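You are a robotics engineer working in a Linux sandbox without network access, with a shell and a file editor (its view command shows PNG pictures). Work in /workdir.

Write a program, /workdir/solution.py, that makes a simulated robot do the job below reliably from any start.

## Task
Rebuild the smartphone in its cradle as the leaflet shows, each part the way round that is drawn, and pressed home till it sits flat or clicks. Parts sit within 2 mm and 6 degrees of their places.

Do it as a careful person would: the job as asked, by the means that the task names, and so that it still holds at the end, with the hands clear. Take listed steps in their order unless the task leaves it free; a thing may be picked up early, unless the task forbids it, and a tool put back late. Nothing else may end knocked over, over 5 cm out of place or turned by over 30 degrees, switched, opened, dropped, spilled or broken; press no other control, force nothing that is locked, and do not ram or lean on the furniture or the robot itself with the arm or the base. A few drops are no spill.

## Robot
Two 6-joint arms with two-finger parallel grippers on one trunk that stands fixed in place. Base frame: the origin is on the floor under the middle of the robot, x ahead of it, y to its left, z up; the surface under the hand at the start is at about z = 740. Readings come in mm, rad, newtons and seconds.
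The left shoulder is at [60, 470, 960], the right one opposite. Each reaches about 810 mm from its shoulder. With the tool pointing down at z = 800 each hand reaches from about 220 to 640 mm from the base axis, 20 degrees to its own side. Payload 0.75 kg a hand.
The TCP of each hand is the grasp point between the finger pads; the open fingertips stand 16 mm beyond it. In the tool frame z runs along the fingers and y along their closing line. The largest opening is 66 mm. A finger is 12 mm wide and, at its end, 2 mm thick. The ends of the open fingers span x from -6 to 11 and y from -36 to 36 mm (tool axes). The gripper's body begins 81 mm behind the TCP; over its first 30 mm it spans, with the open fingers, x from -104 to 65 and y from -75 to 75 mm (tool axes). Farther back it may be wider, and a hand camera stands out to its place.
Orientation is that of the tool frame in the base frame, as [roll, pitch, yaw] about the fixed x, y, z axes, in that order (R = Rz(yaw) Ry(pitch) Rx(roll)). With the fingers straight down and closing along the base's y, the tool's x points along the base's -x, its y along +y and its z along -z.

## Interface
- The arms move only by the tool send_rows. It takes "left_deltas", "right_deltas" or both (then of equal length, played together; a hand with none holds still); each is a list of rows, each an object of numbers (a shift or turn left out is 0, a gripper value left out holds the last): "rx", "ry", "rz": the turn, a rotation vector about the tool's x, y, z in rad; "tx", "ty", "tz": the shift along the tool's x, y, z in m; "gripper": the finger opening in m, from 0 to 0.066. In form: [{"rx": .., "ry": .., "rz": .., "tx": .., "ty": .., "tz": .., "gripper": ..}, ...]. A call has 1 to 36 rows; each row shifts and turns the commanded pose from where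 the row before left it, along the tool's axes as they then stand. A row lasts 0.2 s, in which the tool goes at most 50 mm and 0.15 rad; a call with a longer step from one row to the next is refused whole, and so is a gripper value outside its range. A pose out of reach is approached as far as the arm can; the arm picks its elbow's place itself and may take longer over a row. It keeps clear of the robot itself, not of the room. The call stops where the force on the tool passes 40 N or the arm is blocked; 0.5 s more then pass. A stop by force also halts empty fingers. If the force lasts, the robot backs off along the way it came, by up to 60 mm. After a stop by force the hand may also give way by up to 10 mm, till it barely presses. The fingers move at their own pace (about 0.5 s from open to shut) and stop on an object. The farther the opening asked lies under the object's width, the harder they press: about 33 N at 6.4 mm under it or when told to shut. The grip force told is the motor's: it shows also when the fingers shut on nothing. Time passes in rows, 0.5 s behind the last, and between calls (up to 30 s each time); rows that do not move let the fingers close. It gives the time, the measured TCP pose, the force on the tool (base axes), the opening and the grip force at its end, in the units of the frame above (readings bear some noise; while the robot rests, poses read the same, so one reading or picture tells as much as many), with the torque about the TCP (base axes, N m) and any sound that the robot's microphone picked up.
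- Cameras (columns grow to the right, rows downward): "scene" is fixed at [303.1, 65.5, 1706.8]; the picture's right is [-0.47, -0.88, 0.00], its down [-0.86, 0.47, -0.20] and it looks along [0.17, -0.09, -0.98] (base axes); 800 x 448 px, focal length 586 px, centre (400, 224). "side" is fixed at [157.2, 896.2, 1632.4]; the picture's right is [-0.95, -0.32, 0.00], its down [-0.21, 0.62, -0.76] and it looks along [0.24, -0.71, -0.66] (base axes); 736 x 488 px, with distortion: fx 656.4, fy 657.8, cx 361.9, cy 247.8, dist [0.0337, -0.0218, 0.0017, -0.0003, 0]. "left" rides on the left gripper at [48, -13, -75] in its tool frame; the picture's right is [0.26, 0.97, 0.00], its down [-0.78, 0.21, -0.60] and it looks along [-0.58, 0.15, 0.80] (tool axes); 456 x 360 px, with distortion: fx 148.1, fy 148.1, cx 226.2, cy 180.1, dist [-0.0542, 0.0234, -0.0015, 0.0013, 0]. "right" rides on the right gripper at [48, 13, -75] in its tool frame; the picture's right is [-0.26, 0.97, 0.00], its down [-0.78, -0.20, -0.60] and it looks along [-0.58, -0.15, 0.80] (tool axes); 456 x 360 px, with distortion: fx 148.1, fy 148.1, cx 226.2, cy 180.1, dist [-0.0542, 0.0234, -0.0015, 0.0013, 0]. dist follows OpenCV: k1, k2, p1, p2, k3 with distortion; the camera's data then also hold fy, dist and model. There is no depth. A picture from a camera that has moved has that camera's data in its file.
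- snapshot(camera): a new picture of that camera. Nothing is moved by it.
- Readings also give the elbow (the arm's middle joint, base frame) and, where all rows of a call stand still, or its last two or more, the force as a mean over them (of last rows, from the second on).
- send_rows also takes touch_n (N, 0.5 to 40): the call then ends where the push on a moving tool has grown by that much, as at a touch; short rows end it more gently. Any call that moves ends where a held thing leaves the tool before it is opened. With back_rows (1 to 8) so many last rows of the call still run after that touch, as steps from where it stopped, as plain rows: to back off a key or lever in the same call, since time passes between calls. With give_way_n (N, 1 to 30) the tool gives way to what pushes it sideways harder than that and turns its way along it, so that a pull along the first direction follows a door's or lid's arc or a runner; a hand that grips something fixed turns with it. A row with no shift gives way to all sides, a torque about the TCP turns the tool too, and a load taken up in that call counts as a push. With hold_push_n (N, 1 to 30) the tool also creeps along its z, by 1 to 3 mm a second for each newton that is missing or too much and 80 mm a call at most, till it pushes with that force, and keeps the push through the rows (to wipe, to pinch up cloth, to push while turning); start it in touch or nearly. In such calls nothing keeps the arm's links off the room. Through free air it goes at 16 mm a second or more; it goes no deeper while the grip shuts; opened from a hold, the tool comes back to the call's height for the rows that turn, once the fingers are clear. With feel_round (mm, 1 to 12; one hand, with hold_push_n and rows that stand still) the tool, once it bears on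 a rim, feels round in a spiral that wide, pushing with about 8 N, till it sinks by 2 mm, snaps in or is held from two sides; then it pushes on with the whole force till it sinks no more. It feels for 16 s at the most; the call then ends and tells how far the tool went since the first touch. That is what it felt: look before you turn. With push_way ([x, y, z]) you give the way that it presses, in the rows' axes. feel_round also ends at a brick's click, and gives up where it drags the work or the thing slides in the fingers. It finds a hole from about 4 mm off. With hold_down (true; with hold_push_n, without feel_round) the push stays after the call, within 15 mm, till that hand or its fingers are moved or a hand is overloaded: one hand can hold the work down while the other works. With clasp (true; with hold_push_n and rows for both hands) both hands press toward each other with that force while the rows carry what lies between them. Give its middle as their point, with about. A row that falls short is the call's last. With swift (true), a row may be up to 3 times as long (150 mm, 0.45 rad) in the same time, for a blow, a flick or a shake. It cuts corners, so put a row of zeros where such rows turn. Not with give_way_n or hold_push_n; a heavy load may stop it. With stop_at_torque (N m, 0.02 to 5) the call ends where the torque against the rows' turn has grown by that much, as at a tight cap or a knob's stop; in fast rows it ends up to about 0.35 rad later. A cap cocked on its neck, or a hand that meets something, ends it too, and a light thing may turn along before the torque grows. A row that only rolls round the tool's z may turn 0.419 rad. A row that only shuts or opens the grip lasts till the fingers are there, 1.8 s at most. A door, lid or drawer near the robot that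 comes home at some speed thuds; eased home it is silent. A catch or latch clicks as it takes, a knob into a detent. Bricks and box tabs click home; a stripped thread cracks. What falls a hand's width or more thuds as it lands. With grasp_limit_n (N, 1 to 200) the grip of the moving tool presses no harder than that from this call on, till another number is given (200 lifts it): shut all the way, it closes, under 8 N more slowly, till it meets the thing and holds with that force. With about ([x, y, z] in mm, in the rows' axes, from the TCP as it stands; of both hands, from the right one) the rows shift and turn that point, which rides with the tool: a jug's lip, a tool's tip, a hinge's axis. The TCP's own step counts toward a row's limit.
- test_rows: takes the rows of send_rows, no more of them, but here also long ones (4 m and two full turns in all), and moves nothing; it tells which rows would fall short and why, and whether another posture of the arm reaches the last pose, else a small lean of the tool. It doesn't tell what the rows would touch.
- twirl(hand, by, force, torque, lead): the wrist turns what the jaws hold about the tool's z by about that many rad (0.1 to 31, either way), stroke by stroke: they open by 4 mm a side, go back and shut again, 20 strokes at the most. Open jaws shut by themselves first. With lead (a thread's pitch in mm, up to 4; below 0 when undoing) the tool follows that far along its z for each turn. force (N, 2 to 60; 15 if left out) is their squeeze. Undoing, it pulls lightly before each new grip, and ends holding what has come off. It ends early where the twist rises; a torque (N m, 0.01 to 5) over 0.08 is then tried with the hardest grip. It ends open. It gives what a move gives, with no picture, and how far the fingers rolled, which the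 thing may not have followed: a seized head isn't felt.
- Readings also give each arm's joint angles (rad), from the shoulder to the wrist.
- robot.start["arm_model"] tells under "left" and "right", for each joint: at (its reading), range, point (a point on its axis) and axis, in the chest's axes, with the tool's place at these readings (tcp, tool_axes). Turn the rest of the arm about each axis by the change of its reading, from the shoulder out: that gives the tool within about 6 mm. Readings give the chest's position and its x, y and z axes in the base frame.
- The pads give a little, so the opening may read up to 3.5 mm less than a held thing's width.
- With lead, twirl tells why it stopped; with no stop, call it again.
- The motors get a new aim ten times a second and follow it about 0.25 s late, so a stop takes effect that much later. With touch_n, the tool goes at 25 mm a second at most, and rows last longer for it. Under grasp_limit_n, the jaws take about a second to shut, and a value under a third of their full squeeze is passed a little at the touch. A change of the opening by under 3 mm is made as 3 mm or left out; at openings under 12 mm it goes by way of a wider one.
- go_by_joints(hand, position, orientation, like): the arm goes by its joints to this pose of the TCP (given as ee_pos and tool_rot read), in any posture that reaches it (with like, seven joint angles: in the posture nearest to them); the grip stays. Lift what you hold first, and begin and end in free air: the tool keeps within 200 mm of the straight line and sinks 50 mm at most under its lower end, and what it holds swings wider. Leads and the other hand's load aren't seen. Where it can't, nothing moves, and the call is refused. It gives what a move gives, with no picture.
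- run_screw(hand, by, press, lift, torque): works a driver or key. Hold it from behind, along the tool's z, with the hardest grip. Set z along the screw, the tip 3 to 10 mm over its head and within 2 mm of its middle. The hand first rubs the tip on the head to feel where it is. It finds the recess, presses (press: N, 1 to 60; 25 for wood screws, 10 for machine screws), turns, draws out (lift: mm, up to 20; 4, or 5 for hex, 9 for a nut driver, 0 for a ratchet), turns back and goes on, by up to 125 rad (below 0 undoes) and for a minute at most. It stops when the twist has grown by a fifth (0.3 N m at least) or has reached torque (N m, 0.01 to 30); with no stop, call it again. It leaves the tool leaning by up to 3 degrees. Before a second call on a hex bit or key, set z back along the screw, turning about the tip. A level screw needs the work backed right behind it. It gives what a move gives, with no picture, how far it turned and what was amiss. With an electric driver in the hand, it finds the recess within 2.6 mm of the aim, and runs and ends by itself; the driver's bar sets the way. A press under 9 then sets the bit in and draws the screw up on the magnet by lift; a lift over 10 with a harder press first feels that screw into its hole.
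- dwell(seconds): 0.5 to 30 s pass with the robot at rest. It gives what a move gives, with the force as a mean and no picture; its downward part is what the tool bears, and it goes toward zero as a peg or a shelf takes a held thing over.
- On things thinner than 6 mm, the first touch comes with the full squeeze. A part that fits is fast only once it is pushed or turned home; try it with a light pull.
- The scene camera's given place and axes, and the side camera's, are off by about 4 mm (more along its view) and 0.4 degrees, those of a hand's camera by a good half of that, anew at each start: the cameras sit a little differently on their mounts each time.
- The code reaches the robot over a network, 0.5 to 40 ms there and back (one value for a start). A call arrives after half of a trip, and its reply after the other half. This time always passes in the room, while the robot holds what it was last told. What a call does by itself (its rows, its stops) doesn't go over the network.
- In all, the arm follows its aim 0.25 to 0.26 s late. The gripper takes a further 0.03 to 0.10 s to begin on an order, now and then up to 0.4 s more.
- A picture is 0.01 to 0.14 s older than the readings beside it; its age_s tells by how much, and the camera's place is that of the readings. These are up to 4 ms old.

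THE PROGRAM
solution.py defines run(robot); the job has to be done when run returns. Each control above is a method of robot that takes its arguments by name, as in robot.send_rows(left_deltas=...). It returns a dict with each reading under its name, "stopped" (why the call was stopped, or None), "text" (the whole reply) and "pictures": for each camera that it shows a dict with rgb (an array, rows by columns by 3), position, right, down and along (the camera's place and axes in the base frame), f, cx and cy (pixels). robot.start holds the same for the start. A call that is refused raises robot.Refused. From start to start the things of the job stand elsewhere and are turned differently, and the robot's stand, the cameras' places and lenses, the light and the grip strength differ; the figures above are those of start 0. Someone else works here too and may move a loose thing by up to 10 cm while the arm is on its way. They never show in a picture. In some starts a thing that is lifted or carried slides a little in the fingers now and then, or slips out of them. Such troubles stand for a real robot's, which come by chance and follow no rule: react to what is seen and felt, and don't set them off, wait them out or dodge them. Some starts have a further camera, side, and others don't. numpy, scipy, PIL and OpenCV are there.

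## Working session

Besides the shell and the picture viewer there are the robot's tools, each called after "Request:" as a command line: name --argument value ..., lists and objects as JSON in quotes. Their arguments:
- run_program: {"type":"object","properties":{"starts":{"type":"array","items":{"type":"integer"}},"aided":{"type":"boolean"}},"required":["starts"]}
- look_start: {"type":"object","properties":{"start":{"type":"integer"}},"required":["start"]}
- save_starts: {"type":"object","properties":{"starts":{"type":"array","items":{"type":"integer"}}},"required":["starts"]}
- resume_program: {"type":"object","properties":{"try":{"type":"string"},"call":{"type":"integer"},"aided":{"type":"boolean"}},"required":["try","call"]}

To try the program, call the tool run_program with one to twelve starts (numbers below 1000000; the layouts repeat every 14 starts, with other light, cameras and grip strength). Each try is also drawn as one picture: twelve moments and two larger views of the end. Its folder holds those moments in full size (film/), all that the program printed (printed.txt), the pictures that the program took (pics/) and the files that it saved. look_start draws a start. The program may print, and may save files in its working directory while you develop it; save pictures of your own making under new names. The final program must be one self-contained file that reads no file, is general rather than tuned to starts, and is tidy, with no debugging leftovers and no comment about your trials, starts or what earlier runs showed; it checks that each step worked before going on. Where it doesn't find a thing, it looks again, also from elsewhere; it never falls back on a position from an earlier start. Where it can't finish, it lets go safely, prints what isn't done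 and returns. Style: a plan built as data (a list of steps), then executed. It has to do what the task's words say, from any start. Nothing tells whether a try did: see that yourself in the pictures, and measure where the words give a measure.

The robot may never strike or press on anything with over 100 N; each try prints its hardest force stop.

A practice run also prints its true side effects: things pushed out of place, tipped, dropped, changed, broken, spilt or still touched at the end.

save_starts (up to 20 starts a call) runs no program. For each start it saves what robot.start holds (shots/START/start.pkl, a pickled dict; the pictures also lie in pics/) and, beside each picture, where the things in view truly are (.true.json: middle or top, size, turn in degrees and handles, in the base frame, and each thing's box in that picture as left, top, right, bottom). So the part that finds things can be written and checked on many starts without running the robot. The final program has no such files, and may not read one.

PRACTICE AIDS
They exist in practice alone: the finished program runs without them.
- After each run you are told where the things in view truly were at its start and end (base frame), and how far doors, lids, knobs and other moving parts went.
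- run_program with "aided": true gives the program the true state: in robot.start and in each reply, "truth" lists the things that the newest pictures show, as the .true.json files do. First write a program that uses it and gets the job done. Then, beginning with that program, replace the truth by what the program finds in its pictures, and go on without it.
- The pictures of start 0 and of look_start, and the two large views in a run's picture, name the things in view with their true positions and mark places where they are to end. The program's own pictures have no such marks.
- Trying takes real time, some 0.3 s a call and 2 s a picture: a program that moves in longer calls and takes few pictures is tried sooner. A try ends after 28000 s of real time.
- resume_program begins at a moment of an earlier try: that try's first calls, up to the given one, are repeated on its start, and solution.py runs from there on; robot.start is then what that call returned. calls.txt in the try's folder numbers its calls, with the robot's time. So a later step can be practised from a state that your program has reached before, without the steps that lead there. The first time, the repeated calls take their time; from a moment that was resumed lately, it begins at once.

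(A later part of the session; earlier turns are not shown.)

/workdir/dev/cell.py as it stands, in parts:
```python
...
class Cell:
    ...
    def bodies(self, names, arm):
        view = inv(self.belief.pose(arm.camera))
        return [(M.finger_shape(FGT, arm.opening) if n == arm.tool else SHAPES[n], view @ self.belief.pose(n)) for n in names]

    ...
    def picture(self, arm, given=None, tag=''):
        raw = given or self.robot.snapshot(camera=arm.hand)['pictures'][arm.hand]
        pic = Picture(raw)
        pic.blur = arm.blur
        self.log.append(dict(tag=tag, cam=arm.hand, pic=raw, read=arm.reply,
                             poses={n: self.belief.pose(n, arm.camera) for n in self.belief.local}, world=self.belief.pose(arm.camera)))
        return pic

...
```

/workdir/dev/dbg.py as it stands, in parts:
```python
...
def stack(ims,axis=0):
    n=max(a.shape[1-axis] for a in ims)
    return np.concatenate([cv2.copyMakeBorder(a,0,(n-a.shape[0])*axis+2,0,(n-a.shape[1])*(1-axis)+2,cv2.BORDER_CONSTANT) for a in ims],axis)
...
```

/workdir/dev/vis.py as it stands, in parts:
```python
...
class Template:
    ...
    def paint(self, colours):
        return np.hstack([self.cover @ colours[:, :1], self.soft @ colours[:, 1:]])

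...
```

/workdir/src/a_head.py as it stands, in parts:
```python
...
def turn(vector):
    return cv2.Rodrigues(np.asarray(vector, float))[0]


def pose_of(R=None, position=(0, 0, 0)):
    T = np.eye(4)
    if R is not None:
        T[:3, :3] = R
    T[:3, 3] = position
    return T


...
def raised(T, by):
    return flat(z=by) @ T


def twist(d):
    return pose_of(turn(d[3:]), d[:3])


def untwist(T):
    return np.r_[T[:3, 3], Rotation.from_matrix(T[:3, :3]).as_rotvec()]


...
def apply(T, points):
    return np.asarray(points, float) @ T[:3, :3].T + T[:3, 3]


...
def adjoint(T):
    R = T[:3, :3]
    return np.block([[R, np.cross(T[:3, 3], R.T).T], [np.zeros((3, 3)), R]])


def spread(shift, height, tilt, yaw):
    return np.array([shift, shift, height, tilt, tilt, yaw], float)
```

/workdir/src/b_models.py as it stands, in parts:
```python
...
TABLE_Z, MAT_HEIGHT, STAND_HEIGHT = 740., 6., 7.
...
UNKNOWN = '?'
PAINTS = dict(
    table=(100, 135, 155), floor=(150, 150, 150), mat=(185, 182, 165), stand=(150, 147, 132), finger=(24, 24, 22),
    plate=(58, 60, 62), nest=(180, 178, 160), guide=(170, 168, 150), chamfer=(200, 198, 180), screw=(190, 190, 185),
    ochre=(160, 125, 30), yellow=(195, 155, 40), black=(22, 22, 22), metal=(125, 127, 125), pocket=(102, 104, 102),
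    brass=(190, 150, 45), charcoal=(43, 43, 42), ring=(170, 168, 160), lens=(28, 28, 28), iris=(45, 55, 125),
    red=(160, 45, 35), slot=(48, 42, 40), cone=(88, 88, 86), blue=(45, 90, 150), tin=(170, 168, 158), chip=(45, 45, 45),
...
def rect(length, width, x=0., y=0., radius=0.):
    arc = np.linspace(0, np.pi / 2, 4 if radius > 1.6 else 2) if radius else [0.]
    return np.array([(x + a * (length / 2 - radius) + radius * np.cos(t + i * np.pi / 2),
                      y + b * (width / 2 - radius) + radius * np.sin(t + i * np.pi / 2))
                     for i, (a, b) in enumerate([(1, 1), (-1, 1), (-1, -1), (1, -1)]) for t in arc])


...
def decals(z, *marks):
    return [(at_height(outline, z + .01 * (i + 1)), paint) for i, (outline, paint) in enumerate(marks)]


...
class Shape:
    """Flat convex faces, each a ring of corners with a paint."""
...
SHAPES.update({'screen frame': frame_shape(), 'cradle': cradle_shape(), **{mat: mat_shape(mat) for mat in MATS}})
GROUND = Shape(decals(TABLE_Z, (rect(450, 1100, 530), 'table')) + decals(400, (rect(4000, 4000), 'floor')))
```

```bash
cd /workdir/src; python3 - <<'E'
s=open('b_models.py').read()
s=s.replace("GROUND = Shape(decals(TABLE_Z, (rect(450, 1100, 530), 'table')) + decals(400, (rect(4000, 4000), 'floor')))","TABLE = Shape(decals(TABLE_Z, (rect(450, 1100, 530), 'table')))")
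s=s.replace(" floor=(150, 150, 150),","")
open('b_models.py','w').write(s)
E
cat > c_match.py <<'E'
# ------------------------------------------------------------------------------------------------ matching

RGB_TO_YCC = np.array([[.299, .587, .114], [-.169, -.331, .5], [.5, -.419, -.081]], np.float32) * 1.7


def colour_of(paint):
    name, _, side = paint.partition('|')
    return RGB_TO_YCC @ np.array(PAINTS.get(name, (0, 0, 0)), np.float32) * (.72 if side else 1)


def smooth(image, sigma):
    return cv2.GaussianBlur(image, (0, 0), sigma)


def grow(mask, by):
    return cv2.dilate(mask.astype(np.uint8), cv2.getStructuringElement(cv2.MORPH_ELLIPSE, (2 * by + 1,) * 2)) > 0


def raster(bodies, x0, y0, pitch, width, height):
    """Draws (shape, pose in the camera) pairs on a grid of the plane z = 1.

    Returns each pixel's face number, its inverse depth, and the paint and body number of each face."""
    xs = (x0 + pitch * np.arange(width)).astype(np.float32)
    ys = (y0 + pitch * np.arange(height)).astype(np.float32)
    near, face = np.zeros((height, width), np.float32), np.zeros((height, width), np.int16)
    drawn = [(UNKNOWN, -1)]
    for body, (shape, T) in enumerate(bodies):
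        corners, normals, first = apply(T, shape.corners), shape.normals @ T[:3, :3].T, shape.first[:-1]
        offsets = np.sum(normals * corners[first], 1)
        cells = (corners[:, :2] / np.maximum(corners[:, 2:], 1e-3) - (x0, y0)) / pitch
        low = np.clip(np.ceil(np.minimum.reduceat(cells, first)), 0, (width, height)).astype(int)
        high = np.clip(np.floor(np.maximum.reduceat(cells, first)) + 1, 0, (width, height)).astype(int)
        behind = np.minimum.reduceat(corners[:, 2], first) < 1
        low[behind], high[behind] = 0, (width, height)
        edges = np.cross(corners[shape.next], corners)
        edges[np.abs(edges[:, 0]) < 1e-9, 0] = 1e-9
        slope, start, is_left = -edges[:, 1:2] / edges[:, :1], -edges[:, 2:] / edges[:, :1], edges[:, :1] > 0
        planes = (normals / np.minimum(offsets, -1e-3)[:, None]).astype(np.float32)
        facing = (offsets < -1e-3) & (high > low).all(1) & (np.maximum.reduceat(corners[:, 2], first) > 1)
        for f in np.flatnonzero(facing):
            ring = slice(shape.first[f], shape.first[f + 1])
            box = slice(low[f, 1], high[f, 1]), slice(low[f, 0], high[f, 0])
            x, y = xs[box[1]], ys[box[0]]
            cut = slope[ring] * y + start[ring]
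            left = np.where(is_left[ring], cut, -1e9).max(0).astype(np.float32)[:, None]
            right = np.where(is_left[ring], 1e9, cut).min(0).astype(np.float32)[:, None]
            nearness = (planes[f, 1] * y + planes[f, 2])[:, None] + planes[f, 0] * x
            front = (x >= left) & (x <= right) & (nearness > near[box])
            np.copyto(near[box], nearness, where=front)
            np.copyto(face[box], len(drawn), where=front)
            drawn.append((shape.paints[f], body))
    return face, near, drawn


def from_above(bodies, x, y, half, pitch):
    """The colours, the known pixels and the heights of a square around (x, y); columns run along x, rows along y."""
    size, distance = 2 * int(half / pitch) + 1, 4000.
    view, fine = inv(pose_of(np.diag([1., -1, -1]), (x, y, bodies[0][1][2, 3] + distance))), pitch / 2 / distance
    corner = -(size - .5) * fine
    face, near, drawn = raster([(shape, view @ T) for shape, T in bodies], corner, corner, fine, 2 * size, 2 * size)
    colours = np.array([colour_of(paint) for paint, _ in drawn], np.float32)[face]
    known = np.array([paint != UNKNOWN for paint, _ in drawn], np.float32)[face]
    heights = bodies[0][1][2, 3] + distance - 1 / np.maximum(near, .5 / distance)
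    return [cv2.resize(layer, (size, size), interpolation=cv2.INTER_AREA)[::-1] for layer in (colours, known, heights)]


class Picture:
    def __init__(self, taken, blur=.7):
        self.image = taken['rgb'].astype(np.float32) @ RGB_TO_YCC.T
        self.focal = np.array([taken['f'], taken.get('fy', taken['f'])])
        self.centre = np.array([taken['cx'], taken['cy']])
        self.size = np.array(self.image.shape[1::-1])
        self.distortion = taken.get('dist', (0, 0, 0, 0, 0))
        U, _, V = np.linalg.svd(np.array([taken['right'], taken['down'], taken['along']], float).T)
        self.pose = pose_of(U @ V, taken['position'])
        self.blur, self.levels = blur, {}

    def sample(self, points, step):
        """The colours at which points in the camera's axes show, smoothed for a step in pixels, and which are in view."""
        if step not in self.levels:
            self.levels[step] = smooth(self.image, .8 * np.sqrt(step * step - 1)) if step > 1 else self.image
        x, y = (points[:, :2] / np.maximum(points[:, 2:], 1)).T
        k1, k2, p1, p2, _ = self.distortion
        r2 = np.minimum(x * x + y * y, 6)
        gain = 1 + r2 * (k1 + k2 * r2)
        u = self.focal[0] * (x * gain + 2 * p1 * x * y + p2 * (r2 + 2 * x * x)) + self.centre[0]
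        v = self.focal[1] * (y * gain + p1 * (r2 + 2 * y * y) + 2 * p2 * x * y) + self.centre[1]
        inside = (u > 1) & (u < self.size[0] - 2) & (v > 1) & (v < self.size[1] - 2)
        u, v = (np.resize(a.astype(np.float32), (len(points) // 256 + 1, 256)) for a in (u, v))
        colours = cv2.remap(self.levels[step], u, v, cv2.INTER_CUBIC, borderMode=cv2.BORDER_REPLICATE)
        return colours.reshape(-1, 3)[:len(points)], inside


class Template:
    """The models as the camera should see them, kept for a band of pixels along the edges of the moving ones."""

    def __init__(self, picture, moving, still, step):
        self.picture, self.step, self.empty = picture, step, True
        self.pitch = pitch = step / picture.focal[0]
        corners = np.vstack([apply(T, shape.corners) for shape, T in moving])
        seen = corners[:, :2] / np.maximum(corners[:, 2:], 5)
        self.low = low = np.maximum(seen.min(0) - 6 * pitch, -picture.centre / picture.focal)
        high = np.minimum(seen.max(0) + 6 * pitch, (picture.size - picture.centre) / picture.focal)
        width, height = np.ceil((high - low) / pitch).astype(int)
        self.size = height, width
        if min(self.size) < 8:
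            return
        fine, blur = (3, picture.blur) if step == 1 else (2, .8)
        face, near, drawn = raster(moving + still, *(low - pitch * (fine - 1) / (2 * fine)), pitch / fine, width * fine, height * fine)
        paints = [UNKNOWN] + sorted({paint for paint, _ in drawn} - {UNKNOWN})
        label = np.array([paints.index(paint) for paint, _ in drawn], np.uint8)[face]
        mine = np.array([0 <= body < len(moving) for _, body in drawn])[face]

        def pooled(mask):
            return cv2.resize(mask.view(np.uint8) * 255, (width, height), interpolation=cv2.INTER_AREA) > 0

        square, reach = np.ones((3, 3), np.uint8), int(1.5 + 1.5 * blur)
        own = cv2.dilate(near * mine, square)
        edges = pooled((cv2.dilate(label, square) != cv2.erode(label, square)) & (own > 0))
        known = ~grow(pooled((label == 0) | ~mine & (own > 0) & (near > own * 1.012)), reach)
        known[[0, 1, -2, -1]] = known[:, [0, 1, -2, -1]] = False
        band = grow(edges, reach + 2) & known
        self.at, self.core = np.nonzero(band), grow(edges, reach)[band]
        if self.core.sum() < 20:
            return
        self.empty, count = False, len(self.core)
        own, mine = (layer[fine // 2::fine, fine // 2::fine] for layer in (own, mine))
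        self.label, self.palette = label[fine // 2::fine, fine // 2::fine], np.array([colour_of(p) for p in paints])  #D
        self.mine = mine[band]
        nearness = np.where(mine, cv2.dilate(own, square), cv2.dilate(own, np.ones((2 * reach + 5,) * 2, np.uint8)))[band]
        self.points = np.c_[low[0] + pitch * self.at[1], low[1] + pitch * self.at[0], np.ones(count)] / np.maximum(nearness, 1e-4)[:, None]
        slot = np.full(self.size, -1)
        slot[band] = np.arange(count)
        beside = (slot[self.at[0] + dy, self.at[1] + dx] for dy, dx in ((0, 1), (0, -1), (1, 0), (-1, 0)))
        self.beside = [np.where(other < 0, slot[band], other) for other in beside]
        shares, colours = [], []
        for number, box in enumerate(ndimage.find_objects(label), 1):
            if box is None:
                continue
            y, x = (slice(max(b.start // fine - reach - 2, 0), min(b.stop // fine + reach + 3, n)) for b, n in zip(box, self.size))
            rows = slot[y, x]
            if rows.max() >= 0:
                patch = (label[y.start * fine:y.stop * fine, x.start * fine:x.stop * fine] == number).astype(np.float32)
                patch = smooth(cv2.resize(patch, rows.shape[::-1], interpolation=cv2.INTER_AREA), blur)
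                shares.append(np.zeros((2, count), np.float32))
                shares[-1][:, rows[rows >= 0]] = patch[rows >= 0], (smooth(patch, .9) if step == 1 else patch)[rows >= 0]
                colours.append(colour_of(paints[number]))
        self.bright_share, self.hue_share = np.stack(shares, 2)
        self.colours = self.nominal = np.array(colours)
        self.trust = np.ones(count, np.float32)

    def painted(self, colours):
        return np.hstack([self.bright_share @ colours[:, :1], self.hue_share @ colours[:, 1:]])

    def gradients(self, values):
        east, west, south, north = (values[other] for other in self.beside)
        return (east - west) / 2, (south - north) / 2, east + west + south + north - 4 * values

    def around(self, values, sigma):
        sheet = np.zeros(self.size + values.shape[1:], np.float32)
        sheet[self.at] = values
        box = (int(2.4 * sigma) | 1,) * 2
        return (smooth(sheet, sigma) if sigma < 2 else cv2.blur(cv2.blur(sheet, box), box))[self.at]

    def explain(self, shift, freedom):
        """What is left of the picture once light and paints are fitted, with the moving bodies shifted."""
        image, self.inside = self.picture.sample(apply(shift, self.points), self.step)
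        weight = self.inside * (self.trust + .02)
        sums = self.around(np.c_[weight * image[:, 0], weight * (self.bright_share @ self.colours[:, 0])], 5) + 1e-2
        shade = sums[:, 0] / sums[:, 1]
        level = (weight @ image[:, 0] + 1) / (weight @ (self.bright_share @ self.nominal[:, 0]) + 1)
        image /= (np.clip(shade * (weight.sum() + 1e-6) / (weight @ shade + 1e-6), .3, 3) * level)[:, None]
        if freedom:
            ridge, fitted = 1.5 / freedom, []
            for share, channels in ((self.bright_share, slice(0, 1)), (self.hue_share, slice(1, 3))):
                weighted = (share * weight[:, None]).T
                fitted.append(np.linalg.solve(weighted @ share + ridge * np.eye(len(weighted)),
                                              weighted @ image[:, channels] + ridge * self.nominal[:, channels]))
            self.colours = np.hstack(fitted).astype(np.float32)
        self.image, self.model = image, self.painted(self.colours)
        return image - self.model

    def normal_equations(self, shift, anchor, freedom, scale):
        """Least squares for a further shift, counted in the axes of anchor."""
        rest = self.explain(shift, freedom)
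        gx, gy, bend = self.gradients(self.model)
        slope = (gx * gx + gy * gy).sum(1)
        use = self.core & self.inside & (slope > 12)
        bend = bend[:, 0] * use
        self.softer = float((self.trust * bend) @ rest[:, 0] / ((self.trust * bend) @ bend + 1e3))
        rest[:, 0] -= self.softer * bend
        local = self.around(np.c_[(rest * rest).sum(1), slope], .8)
        self.trust = (1 / (1 + local[:, 0] / (3 * scale ** 2 + .5 * local[:, 1]))).astype(np.float32)
        points, weight, gx, gy, rest = self.points[use], self.trust[use] / (1 + slope[use] / 2500), gx[use], gy[use], rest[use]
        flows = []
        for axis in (0, 1):
            way = np.zeros_like(points)
            way[:, axis], way[:, 2] = 1, -points[:, axis] / points[:, 2]
            way /= self.pitch * points[:, 2:]
            flows.append(np.hstack([way @ anchor[:3, :3], np.cross(points - anchor[:3, 3], way) @ anchor[:3, :3]]))
        U, V = flows
        xx, xy, yy = ((weight * (a * b).sum(1))[:, None] for a, b in ((gx, gx), (gx, gy), (gy, gy)))
        noise = 8 * max(weight @ (rest * rest).sum(1) / (weight.sum() + 1e-6), 30)
        return ((U.T @ (xx * U + xy * V) + V.T @ (xy * U + yy * V)) / noise,
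                -(U.T @ (weight * (gx * rest).sum(1)) + V.T @ (weight * (gy * rest).sum(1))) / noise)

    def likeness(self):
        """How well the fine structure of the picture goes with that of the model, from -1 to 1."""
        if self.empty:
            return 0.
        inside = self.inside[:, None].astype(np.float32)
        weight = self.around(inside[:, 0], 2.5)[:, None] + 1e-3
        a, b = ((layer - self.around(layer * inside, 2.5) / weight) * inside * self.core[:, None]
                for layer in (self.image, self.painted((self.nominal + self.colours) / 2)))
        return float((a * b).sum() / np.sqrt((a * a).sum() * (b * b).sum() + 1e-6))

    def support(self):
        """The share of the model's edges that the picture shows too, in the colours they should have."""
        if self.empty:
            return 0.
        seen, drawn = (np.hstack(self.gradients(layer * np.float32([1, 2, 2]))[:2]) for layer in (self.image, self.painted(self.nominal)))
        power = (drawn * drawn).sum(1)
        weight = self.core * self.inside * power / (power + 60)
        return float(weight @ (2 * (seen * drawn).sum(1) / ((seen * seen).sum(1) + power + 1e-3)) / (weight.sum() + 5))


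def align(picture, moving, still, anchor, prior, steps):
    """Shifts the moving bodies, as one, till they match the picture; all poses are in the camera's axes.

    Returns the shift in the axes of anchor, the information that the picture gives on it, and the last template."""
    stiffness, shift, information = np.linalg.inv(prior), np.eye(4), np.zeros((6, 6))
    for step in steps:
        now, further = anchor @ shift, np.eye(4)
        template = Template(picture, [(shape, now @ inv(anchor) @ T) for shape, T in moving], still, step)
        for i in range(0 if template.empty else 9):
            freedom, scale = (1 if i else .05, 8) if step == 1 else (.03 * (i > 2), 16)
            information, pull = template.normal_equations(now @ further @ inv(now), now, freedom, scale)
            change = np.linalg.solve(information + stiffness, pull - stiffness @ untwist(shift @ further))
            further = further @ twist(change)
            if i > 1 and change @ information @ change < .1:
                break
        shift = shift @ further
    return untwist(shift), information, template
E
cat > d_arm.py <<'E'
# ------------------------------------------------------------------------------------------------ belief

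class Belief:
    """A Kalman filter over the arms' joint offsets and the poses of things, each relative to its parent."""

    def __init__(self):
        self.local, self.parent, self.slot, self.readings = {}, {}, {}, {}
        self.cov = np.zeros((0, 0))

    def put(self, name, parent, value, sigma):
        if name not in self.slot:
            self.slot[name] = slice(len(self.cov), len(self.cov) + 6)
            self.cov = np.pad(self.cov, (0, 6))
        self.local[name], self.parent[name] = value, parent
        self.cov[self.slot[name]] = self.cov[:, self.slot[name]] = 0
        self.loosen(name, sigma)

    def loosen(self, name, sigma):
        self.cov[self.slot[name], self.slot[name]] += np.diag(np.square(sigma))

    def fade(self, name, keep, sigma):
        self.local[name] = twist(keep * untwist(self.local[name]))
        self.cov[self.slot[name]] *= keep
        self.cov[:, self.slot[name]] *= keep
        self.loosen(name, sigma * np.sqrt(1 - keep ** 2))

    def locate(self, name, seen_from=None):
        """A pose, and how it changes with the state, in its own axes."""
        T, J = np.eye(4), np.zeros((6, len(self.cov)))
        if name is not None:
            local, own = self.local[name], np.eye(6)
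            if name in self.readings:
                remainder, angles = self.readings[name]
                local, own = forward(angles + self.local[name])
                local = remainder @ local
            T, J = self.locate(self.parent[name])
            T, J = T @ local, adjoint(inv(local)) @ J
            J[:, self.slot[name]] += own
        if seen_from is not None:
            origin, K = self.locate(seen_from)
            T = inv(origin) @ T
            J = J - adjoint(inv(T)) @ K
        return T, J

    def pose(self, name, seen_from=None):
        return self.locate(name, seen_from)[0]

    def hand_over(self, name, parent, sigma):
        T, J = self.locate(name, parent)
        self.cov[self.slot[name]] = J @ self.cov
        self.cov[:, self.slot[name]] = self.cov @ J.T
        self.local[name], self.parent[name] = T, parent
        self.loosen(name, sigma)

    def learn(self, J, prior, shift, information):
        """Takes in that the quantity J, expected within the covariance prior, is best estimated as shift."""
        gain = self.cov @ J.T @ np.linalg.inv(prior)
        step = gain @ shift
        self.cov -= gain @ (prior - np.linalg.inv(np.linalg.inv(prior) + information)) @ gain.T
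        self.cov = (self.cov + self.cov.T) / 2
        for name, slot in self.slot.items():
            self.local[name] = self.local[name] + step[slot] if name in self.readings else self.local[name] @ twist(step[slot])

    def family(self, name):
        return [name] + [n for child, parent in self.parent.items() if parent == name for n in self.family(child)]


# ------------------------------------------------------------------------------------------------ arms

SIDE = {'left': 1, 'right': -1}
SHOULDER = {hand: np.array([60., 470. * side, 960.]) for hand, side in SIDE.items()}
LINKS = [(0, 0, 0), (0, 0, 0), (59.55, 0, 300), (300, 0, 0), (0, 0, 0), (0, 0, 0)]
AXES = np.eye(3)[[2, 1, 1, 0, 1, 0]]
WRIST_TO_TOOL = pose_of([[0, 0, 1], [0, 1, 0], [-1, 0, 0]], (199.7, 0, 0))
JOINT_STOPS = np.array([(-3.05, -1.8, .25, -3.05, -1.8, -3.04), (3.05, 1.215, 3.1, 3.05, 2.19, 3.04)])
WORKING_RANGE = np.array([(-2.5, -1.5, .5, -2.2, .2, -2.9), (2.5, 1.175, 2.7, 2.2, 2.05, 2.9)])
FRICTION = np.array([7, 16, 11, 4, 4, 5]) * 1e-3
STIFFNESS = np.array([75, 200, 170, 23, 28, 10]) * 1e3
WOBBLE = spread(.5, .5, .005, .005)
TIP = np.array([3.5, 0, 16.6])
HAND_OUTLINE = np.array([(x, side * y, z) for x, y, z in ((-104, 35, -96), (65, 40, -81), (0, 75, -81), (3.5, 36, 16.6))
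                         for side in (-1, 1)])


def forward(angles):
    """The tool's pose from the shoulder at these joint angles, and its Jacobian in the tool's own axes."""
    T, points, axes = np.eye(4), [], []
    for angle, axis, link in zip(angles - (0, 0, np.pi / 2, 0, 0, 0), AXES, LINKS):
        T = T @ pose_of(turn(axis * angle), link)
        points.append(T[:3, 3])
        axes.append(T[:3, :3] @ axis)
    T = T @ WRIST_TO_TOOL
    return T, np.hstack([np.cross(axes, T[:3, 3] - points) @ T[:3, :3], axes @ T[:3, :3]]).T


def backward(T):
    """Joint angles (elbow up, wrist bent down) for a tool pose; out of reach, the elbow comes out too straight."""
    wrist = T @ inv(WRIST_TO_TOOL)
    x, y, z = wrist[:3, 3]
    upper, fore, crook = np.hypot(*LINKS[2][::2]), LINKS[3][0], np.arctan2(*LINKS[2][::2])
    bend = np.arccos(np.clip((x * x + y * y + z * z - upper ** 2 - fore ** 2) / (2 * upper * fore), -1, 1))
    waist = np.arctan2(y, x)
    shoulder = np.arctan2(np.hypot(x, y), z) - np.arctan2(fore * np.sin(bend), upper + fore * np.cos(bend)) - crook
    R = (turn([0, 0, waist]) @ turn([0, shoulder + bend + crook - np.pi / 2, 0])).T @ wrist[:3, :3]
    return np.array([waist, shoulder, bend + crook,
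                     np.arctan2(R[1, 0], -R[2, 0]), np.arccos(np.clip(R[0, 0], -1, 1)), np.arctan2(R[0, 1], R[0, 2])])


def tip_jacobian(angles):
    tool, J = forward(angles)
    return tool[:3, :3] @ (adjoint(pose_of(None, -TIP)) @ J)[:3]


def leaning(heading, lean, height=0.):
    """The tool's pose when the fingers point toward heading, lean from the plumb line and end at this height."""
    R = turn([0, 0, heading]) @ turn([0, -lean, 0]) @ np.diag([1., -1, -1])
    point = TIP - (5 * np.clip(lean / .4, -1, 1), 0, 0)
    lowest = min(R[2] @ (TIP + (x, 0, 0) - point) for x in (-5, 5))
    return pose_of(R, (0, 0, height - lowest) - R @ point)


def row_between(A, B):
    step = untwist(inv(A) @ B) * (1e-3, 1e-3, 1e-3, 1, 1, 1)
    return dict(zip(('tx', 'ty', 'tz', 'rx', 'ry', 'rz'), map(float, step)))


class Arm:
    """Leads one soft arm by the aims of its joints, allowing for their friction and for the sag it has met."""

    def __init__(self, robot, belief, hand):
        self.robot, self.belief, self.hand = robot, belief, hand
        self.base, self.joints, self.tool, self.camera = (f'{hand} {what}' for what in ('base', 'joints', 'tool', 'camera'))
        self.sag, self.read, self.blur, self.clicked = np.zeros(6), None, .7, False
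        belief.put(self.base, None, pose_of(None, SHOULDER[hand]), spread(5, .5, .0005, .001))
        belief.put(self.joints, self.base, np.zeros(6), [.012, .008, .008, .05, .05, .05])
        belief.put(self.tool, self.joints, np.eye(4), WOBBLE)
        self.take(robot.start)
        self.aim = self.angles
        mount = inv(self.read) @ Picture(robot.start['pictures'][hand]).pose
        belief.put(self.camera, self.tool, mount, spread(2.2, 2.2, .006, .006))

    def take(self, reply):
        """Takes in the readings of a reply."""
        def told(what):
            return np.array(reply[f'{self.hand}_{what}'], float)

        read = pose_of(Rotation.from_euler('xyz', told('tool_rot')).as_matrix(), told('ee_pos'))
        if self.read is not None:
            moved = untwist(inv(self.read) @ read) * (1, 1, 1, 200, 200, 200)
            self.belief.fade(self.tool, np.exp(-np.linalg.norm(moved) / 200), WOBBLE)
        mirror = np.array([-1, 1, 1, -1, 1, -1]) if self.hand == 'left' else 1
        self.read, self.angles, self.opening = read, told('joint angles')[[0, 1, 3, 4, 5, 6]] * mirror, float(told('grip_width'))
        self.belief.readings[self.joints] = pose_of(None, -SHOULDER[self.hand]) @ read @ inv(forward(self.angles)[0]), self.angles
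        self.clicked |= any(word in str(reply.get('heard')) for word in ('snap', 'click'))
        self.force, self.time, self.reply = told('wrist_force'), reply['time_s'], {k: v for k, v in reply.items() if k not in ('pictures', 'truth', 'arm_model')}  #D
        news = [l for l in reply['text'].split('\n') if l and not l.startswith(('left_', 'right_', 'time_s', 'chest', 'truth')) and 'joints allow' not in l]  #D
        if news and reply is not self.robot.start: note('NEWS', self.time, news)  #D

    def pose(self):
        return self.belief.pose(self.tool)

    def tip(self):
        return apply(self.pose(), TIP)

    def angles_for(self, T):
        """The joint readings at which the tool truly has this pose."""
        local = self.belief.local
        return backward(inv(local[self.base]) @ T @ inv(local[self.tool])) - local[self.joints]

    def pose_at(self, angles):
        local = self.belief.local
        return local[self.base] @ forward(angles + local[self.joints])[0] @ local[self.tool]

    def reaches(self, T, spare=0.):
        angles = self.angles_for(T) + (0, spare, 0, 0, 0, 0)
        return bool(np.all((angles > WORKING_RANGE[0]) & (angles < WORKING_RANGE[1])))

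    def call(self, rows, **options):
        reply = self.robot.send_rows(**{self.hand + '_deltas': rows}, **options)
        self.take(reply)
        if reply['stopped'] or 'out of reach' in reply['text'] or 'hold_push_n' in options:
            self.aim = self.angles
            return False
        return True

    def send(self, aims, opening=None, rest=1, pace=1.):
        """Leads the joints' aim through these angles; tells whether all of it ran."""
        rows = []
        for aim in np.clip(aims, *JOINT_STOPS):
            count, excess = 1, 1
            while excess >= 1:
                count = int(np.ceil(count * excess))
                poses = [forward(self.aim + (aim - self.aim) * i / count)[0] for i in range(count + 1)]
                steps = np.array([untwist(inv(A) @ B) for A, B in zip(poses, poses[1:])]).reshape(-1, 2, 3)
                excess = (np.linalg.norm(steps, axis=2) / (48, .145)).max() / pace
            rows += [row_between(A, B) for A, B in zip(poses, poses[1:])]
            self.aim = aim
        if opening is not None:
            rows[0]['gripper'] = float(np.clip(opening / 1000, 0, .066))
        rows += [{}] * rest
        return all(self.call(rows[first:first + 36]) for first in range(0, len(rows), 36))

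    def through(self, path):
        """The aims that lead the joints through these angles against their weight and friction."""
        return [now + self.sag + FRICTION * np.clip((now - before) / .004, -1, 1) for before, now in zip([self.angles] + path, path)]

    def bracing(self, force):
        """What the aims must lie ahead of the joints for the fingertips to push with this force."""
        return tip_jacobian(self.angles).T @ force / STIFFNESS

    def grip(self, opening, rest=2):
        self.send([self.aim], opening, rest)

    def rise(self, by, **options):
        T = self.pose()
        self.send(self.through([self.angles_for(raised(T, by * share)) for share in (.15, .4, 1)]), **options)

    def way_to(self, T, ceiling, load=()):
        """Joint angles that lead up, over and down to a pose, with the hand and its load above a height in between."""
        outline = np.vstack([HAND_OUTLINE, *load])

        def lifted(pose):
            return self.angles_for(raised(pose, max(ceiling - apply(pose, outline)[:, 2].min(), 0)))

        first, last = lifted(self.pose()), lifted(T)
        count = int(np.abs(last - first).max() / .2) + 1
        return [lifted(self.pose_at(first + (last - first) * i / count)) for i in range(count + 1)]

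    def run_in(self, T, rise=8., way=(), learn=1., **options):
        """Comes down onto a pose with every joint turning its set way, so that friction holds each back alike each time.

        Returns by how much the fingertips missed it."""
        goal = self.angles_for(T)
        J, wrist = tip_jacobian(goal), np.array([.016 * np.sign(goal[3]), .016, .012])
        run = np.r_[np.linalg.solve(J[:, :3], (0, 0, -rise) - J[:, 3:] @ wrist), wrist]
        if self.send(self.through([*way] + [goal - share * run for share in (1, .7, .35, 0)]), **options):
            J = forward(self.angles + self.belief.local[self.joints])[1]
            self.sag = np.clip(self.sag + learn * np.linalg.solve(J, untwist(inv(self.pose()) @ T)), -.05, .05)
        note(f'   run t={self.time} miss', apply(T, TIP) - self.tip(), T[:3, :3] @ untwist(inv(self.pose()) @ T)[3:] * 1e3, 'F', self.force, 'sag', (self.sag * 1e3).round(), 'q', self.angles, level=2)  #D
        return apply(T, TIP) - self.tip()

    def settle(self, T, aside, height, rise=8., tries=7):
        """Runs in till the fingertips are within these distances of a pose."""
        for i in range(tries):
            miss = self.run_in(T, rise, learn=.6 if i else .8)
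            if np.hypot(*miss[:2]) < aside and abs(miss[2]) < height:
                return True
        return False
E
```

```text
(no output)
```

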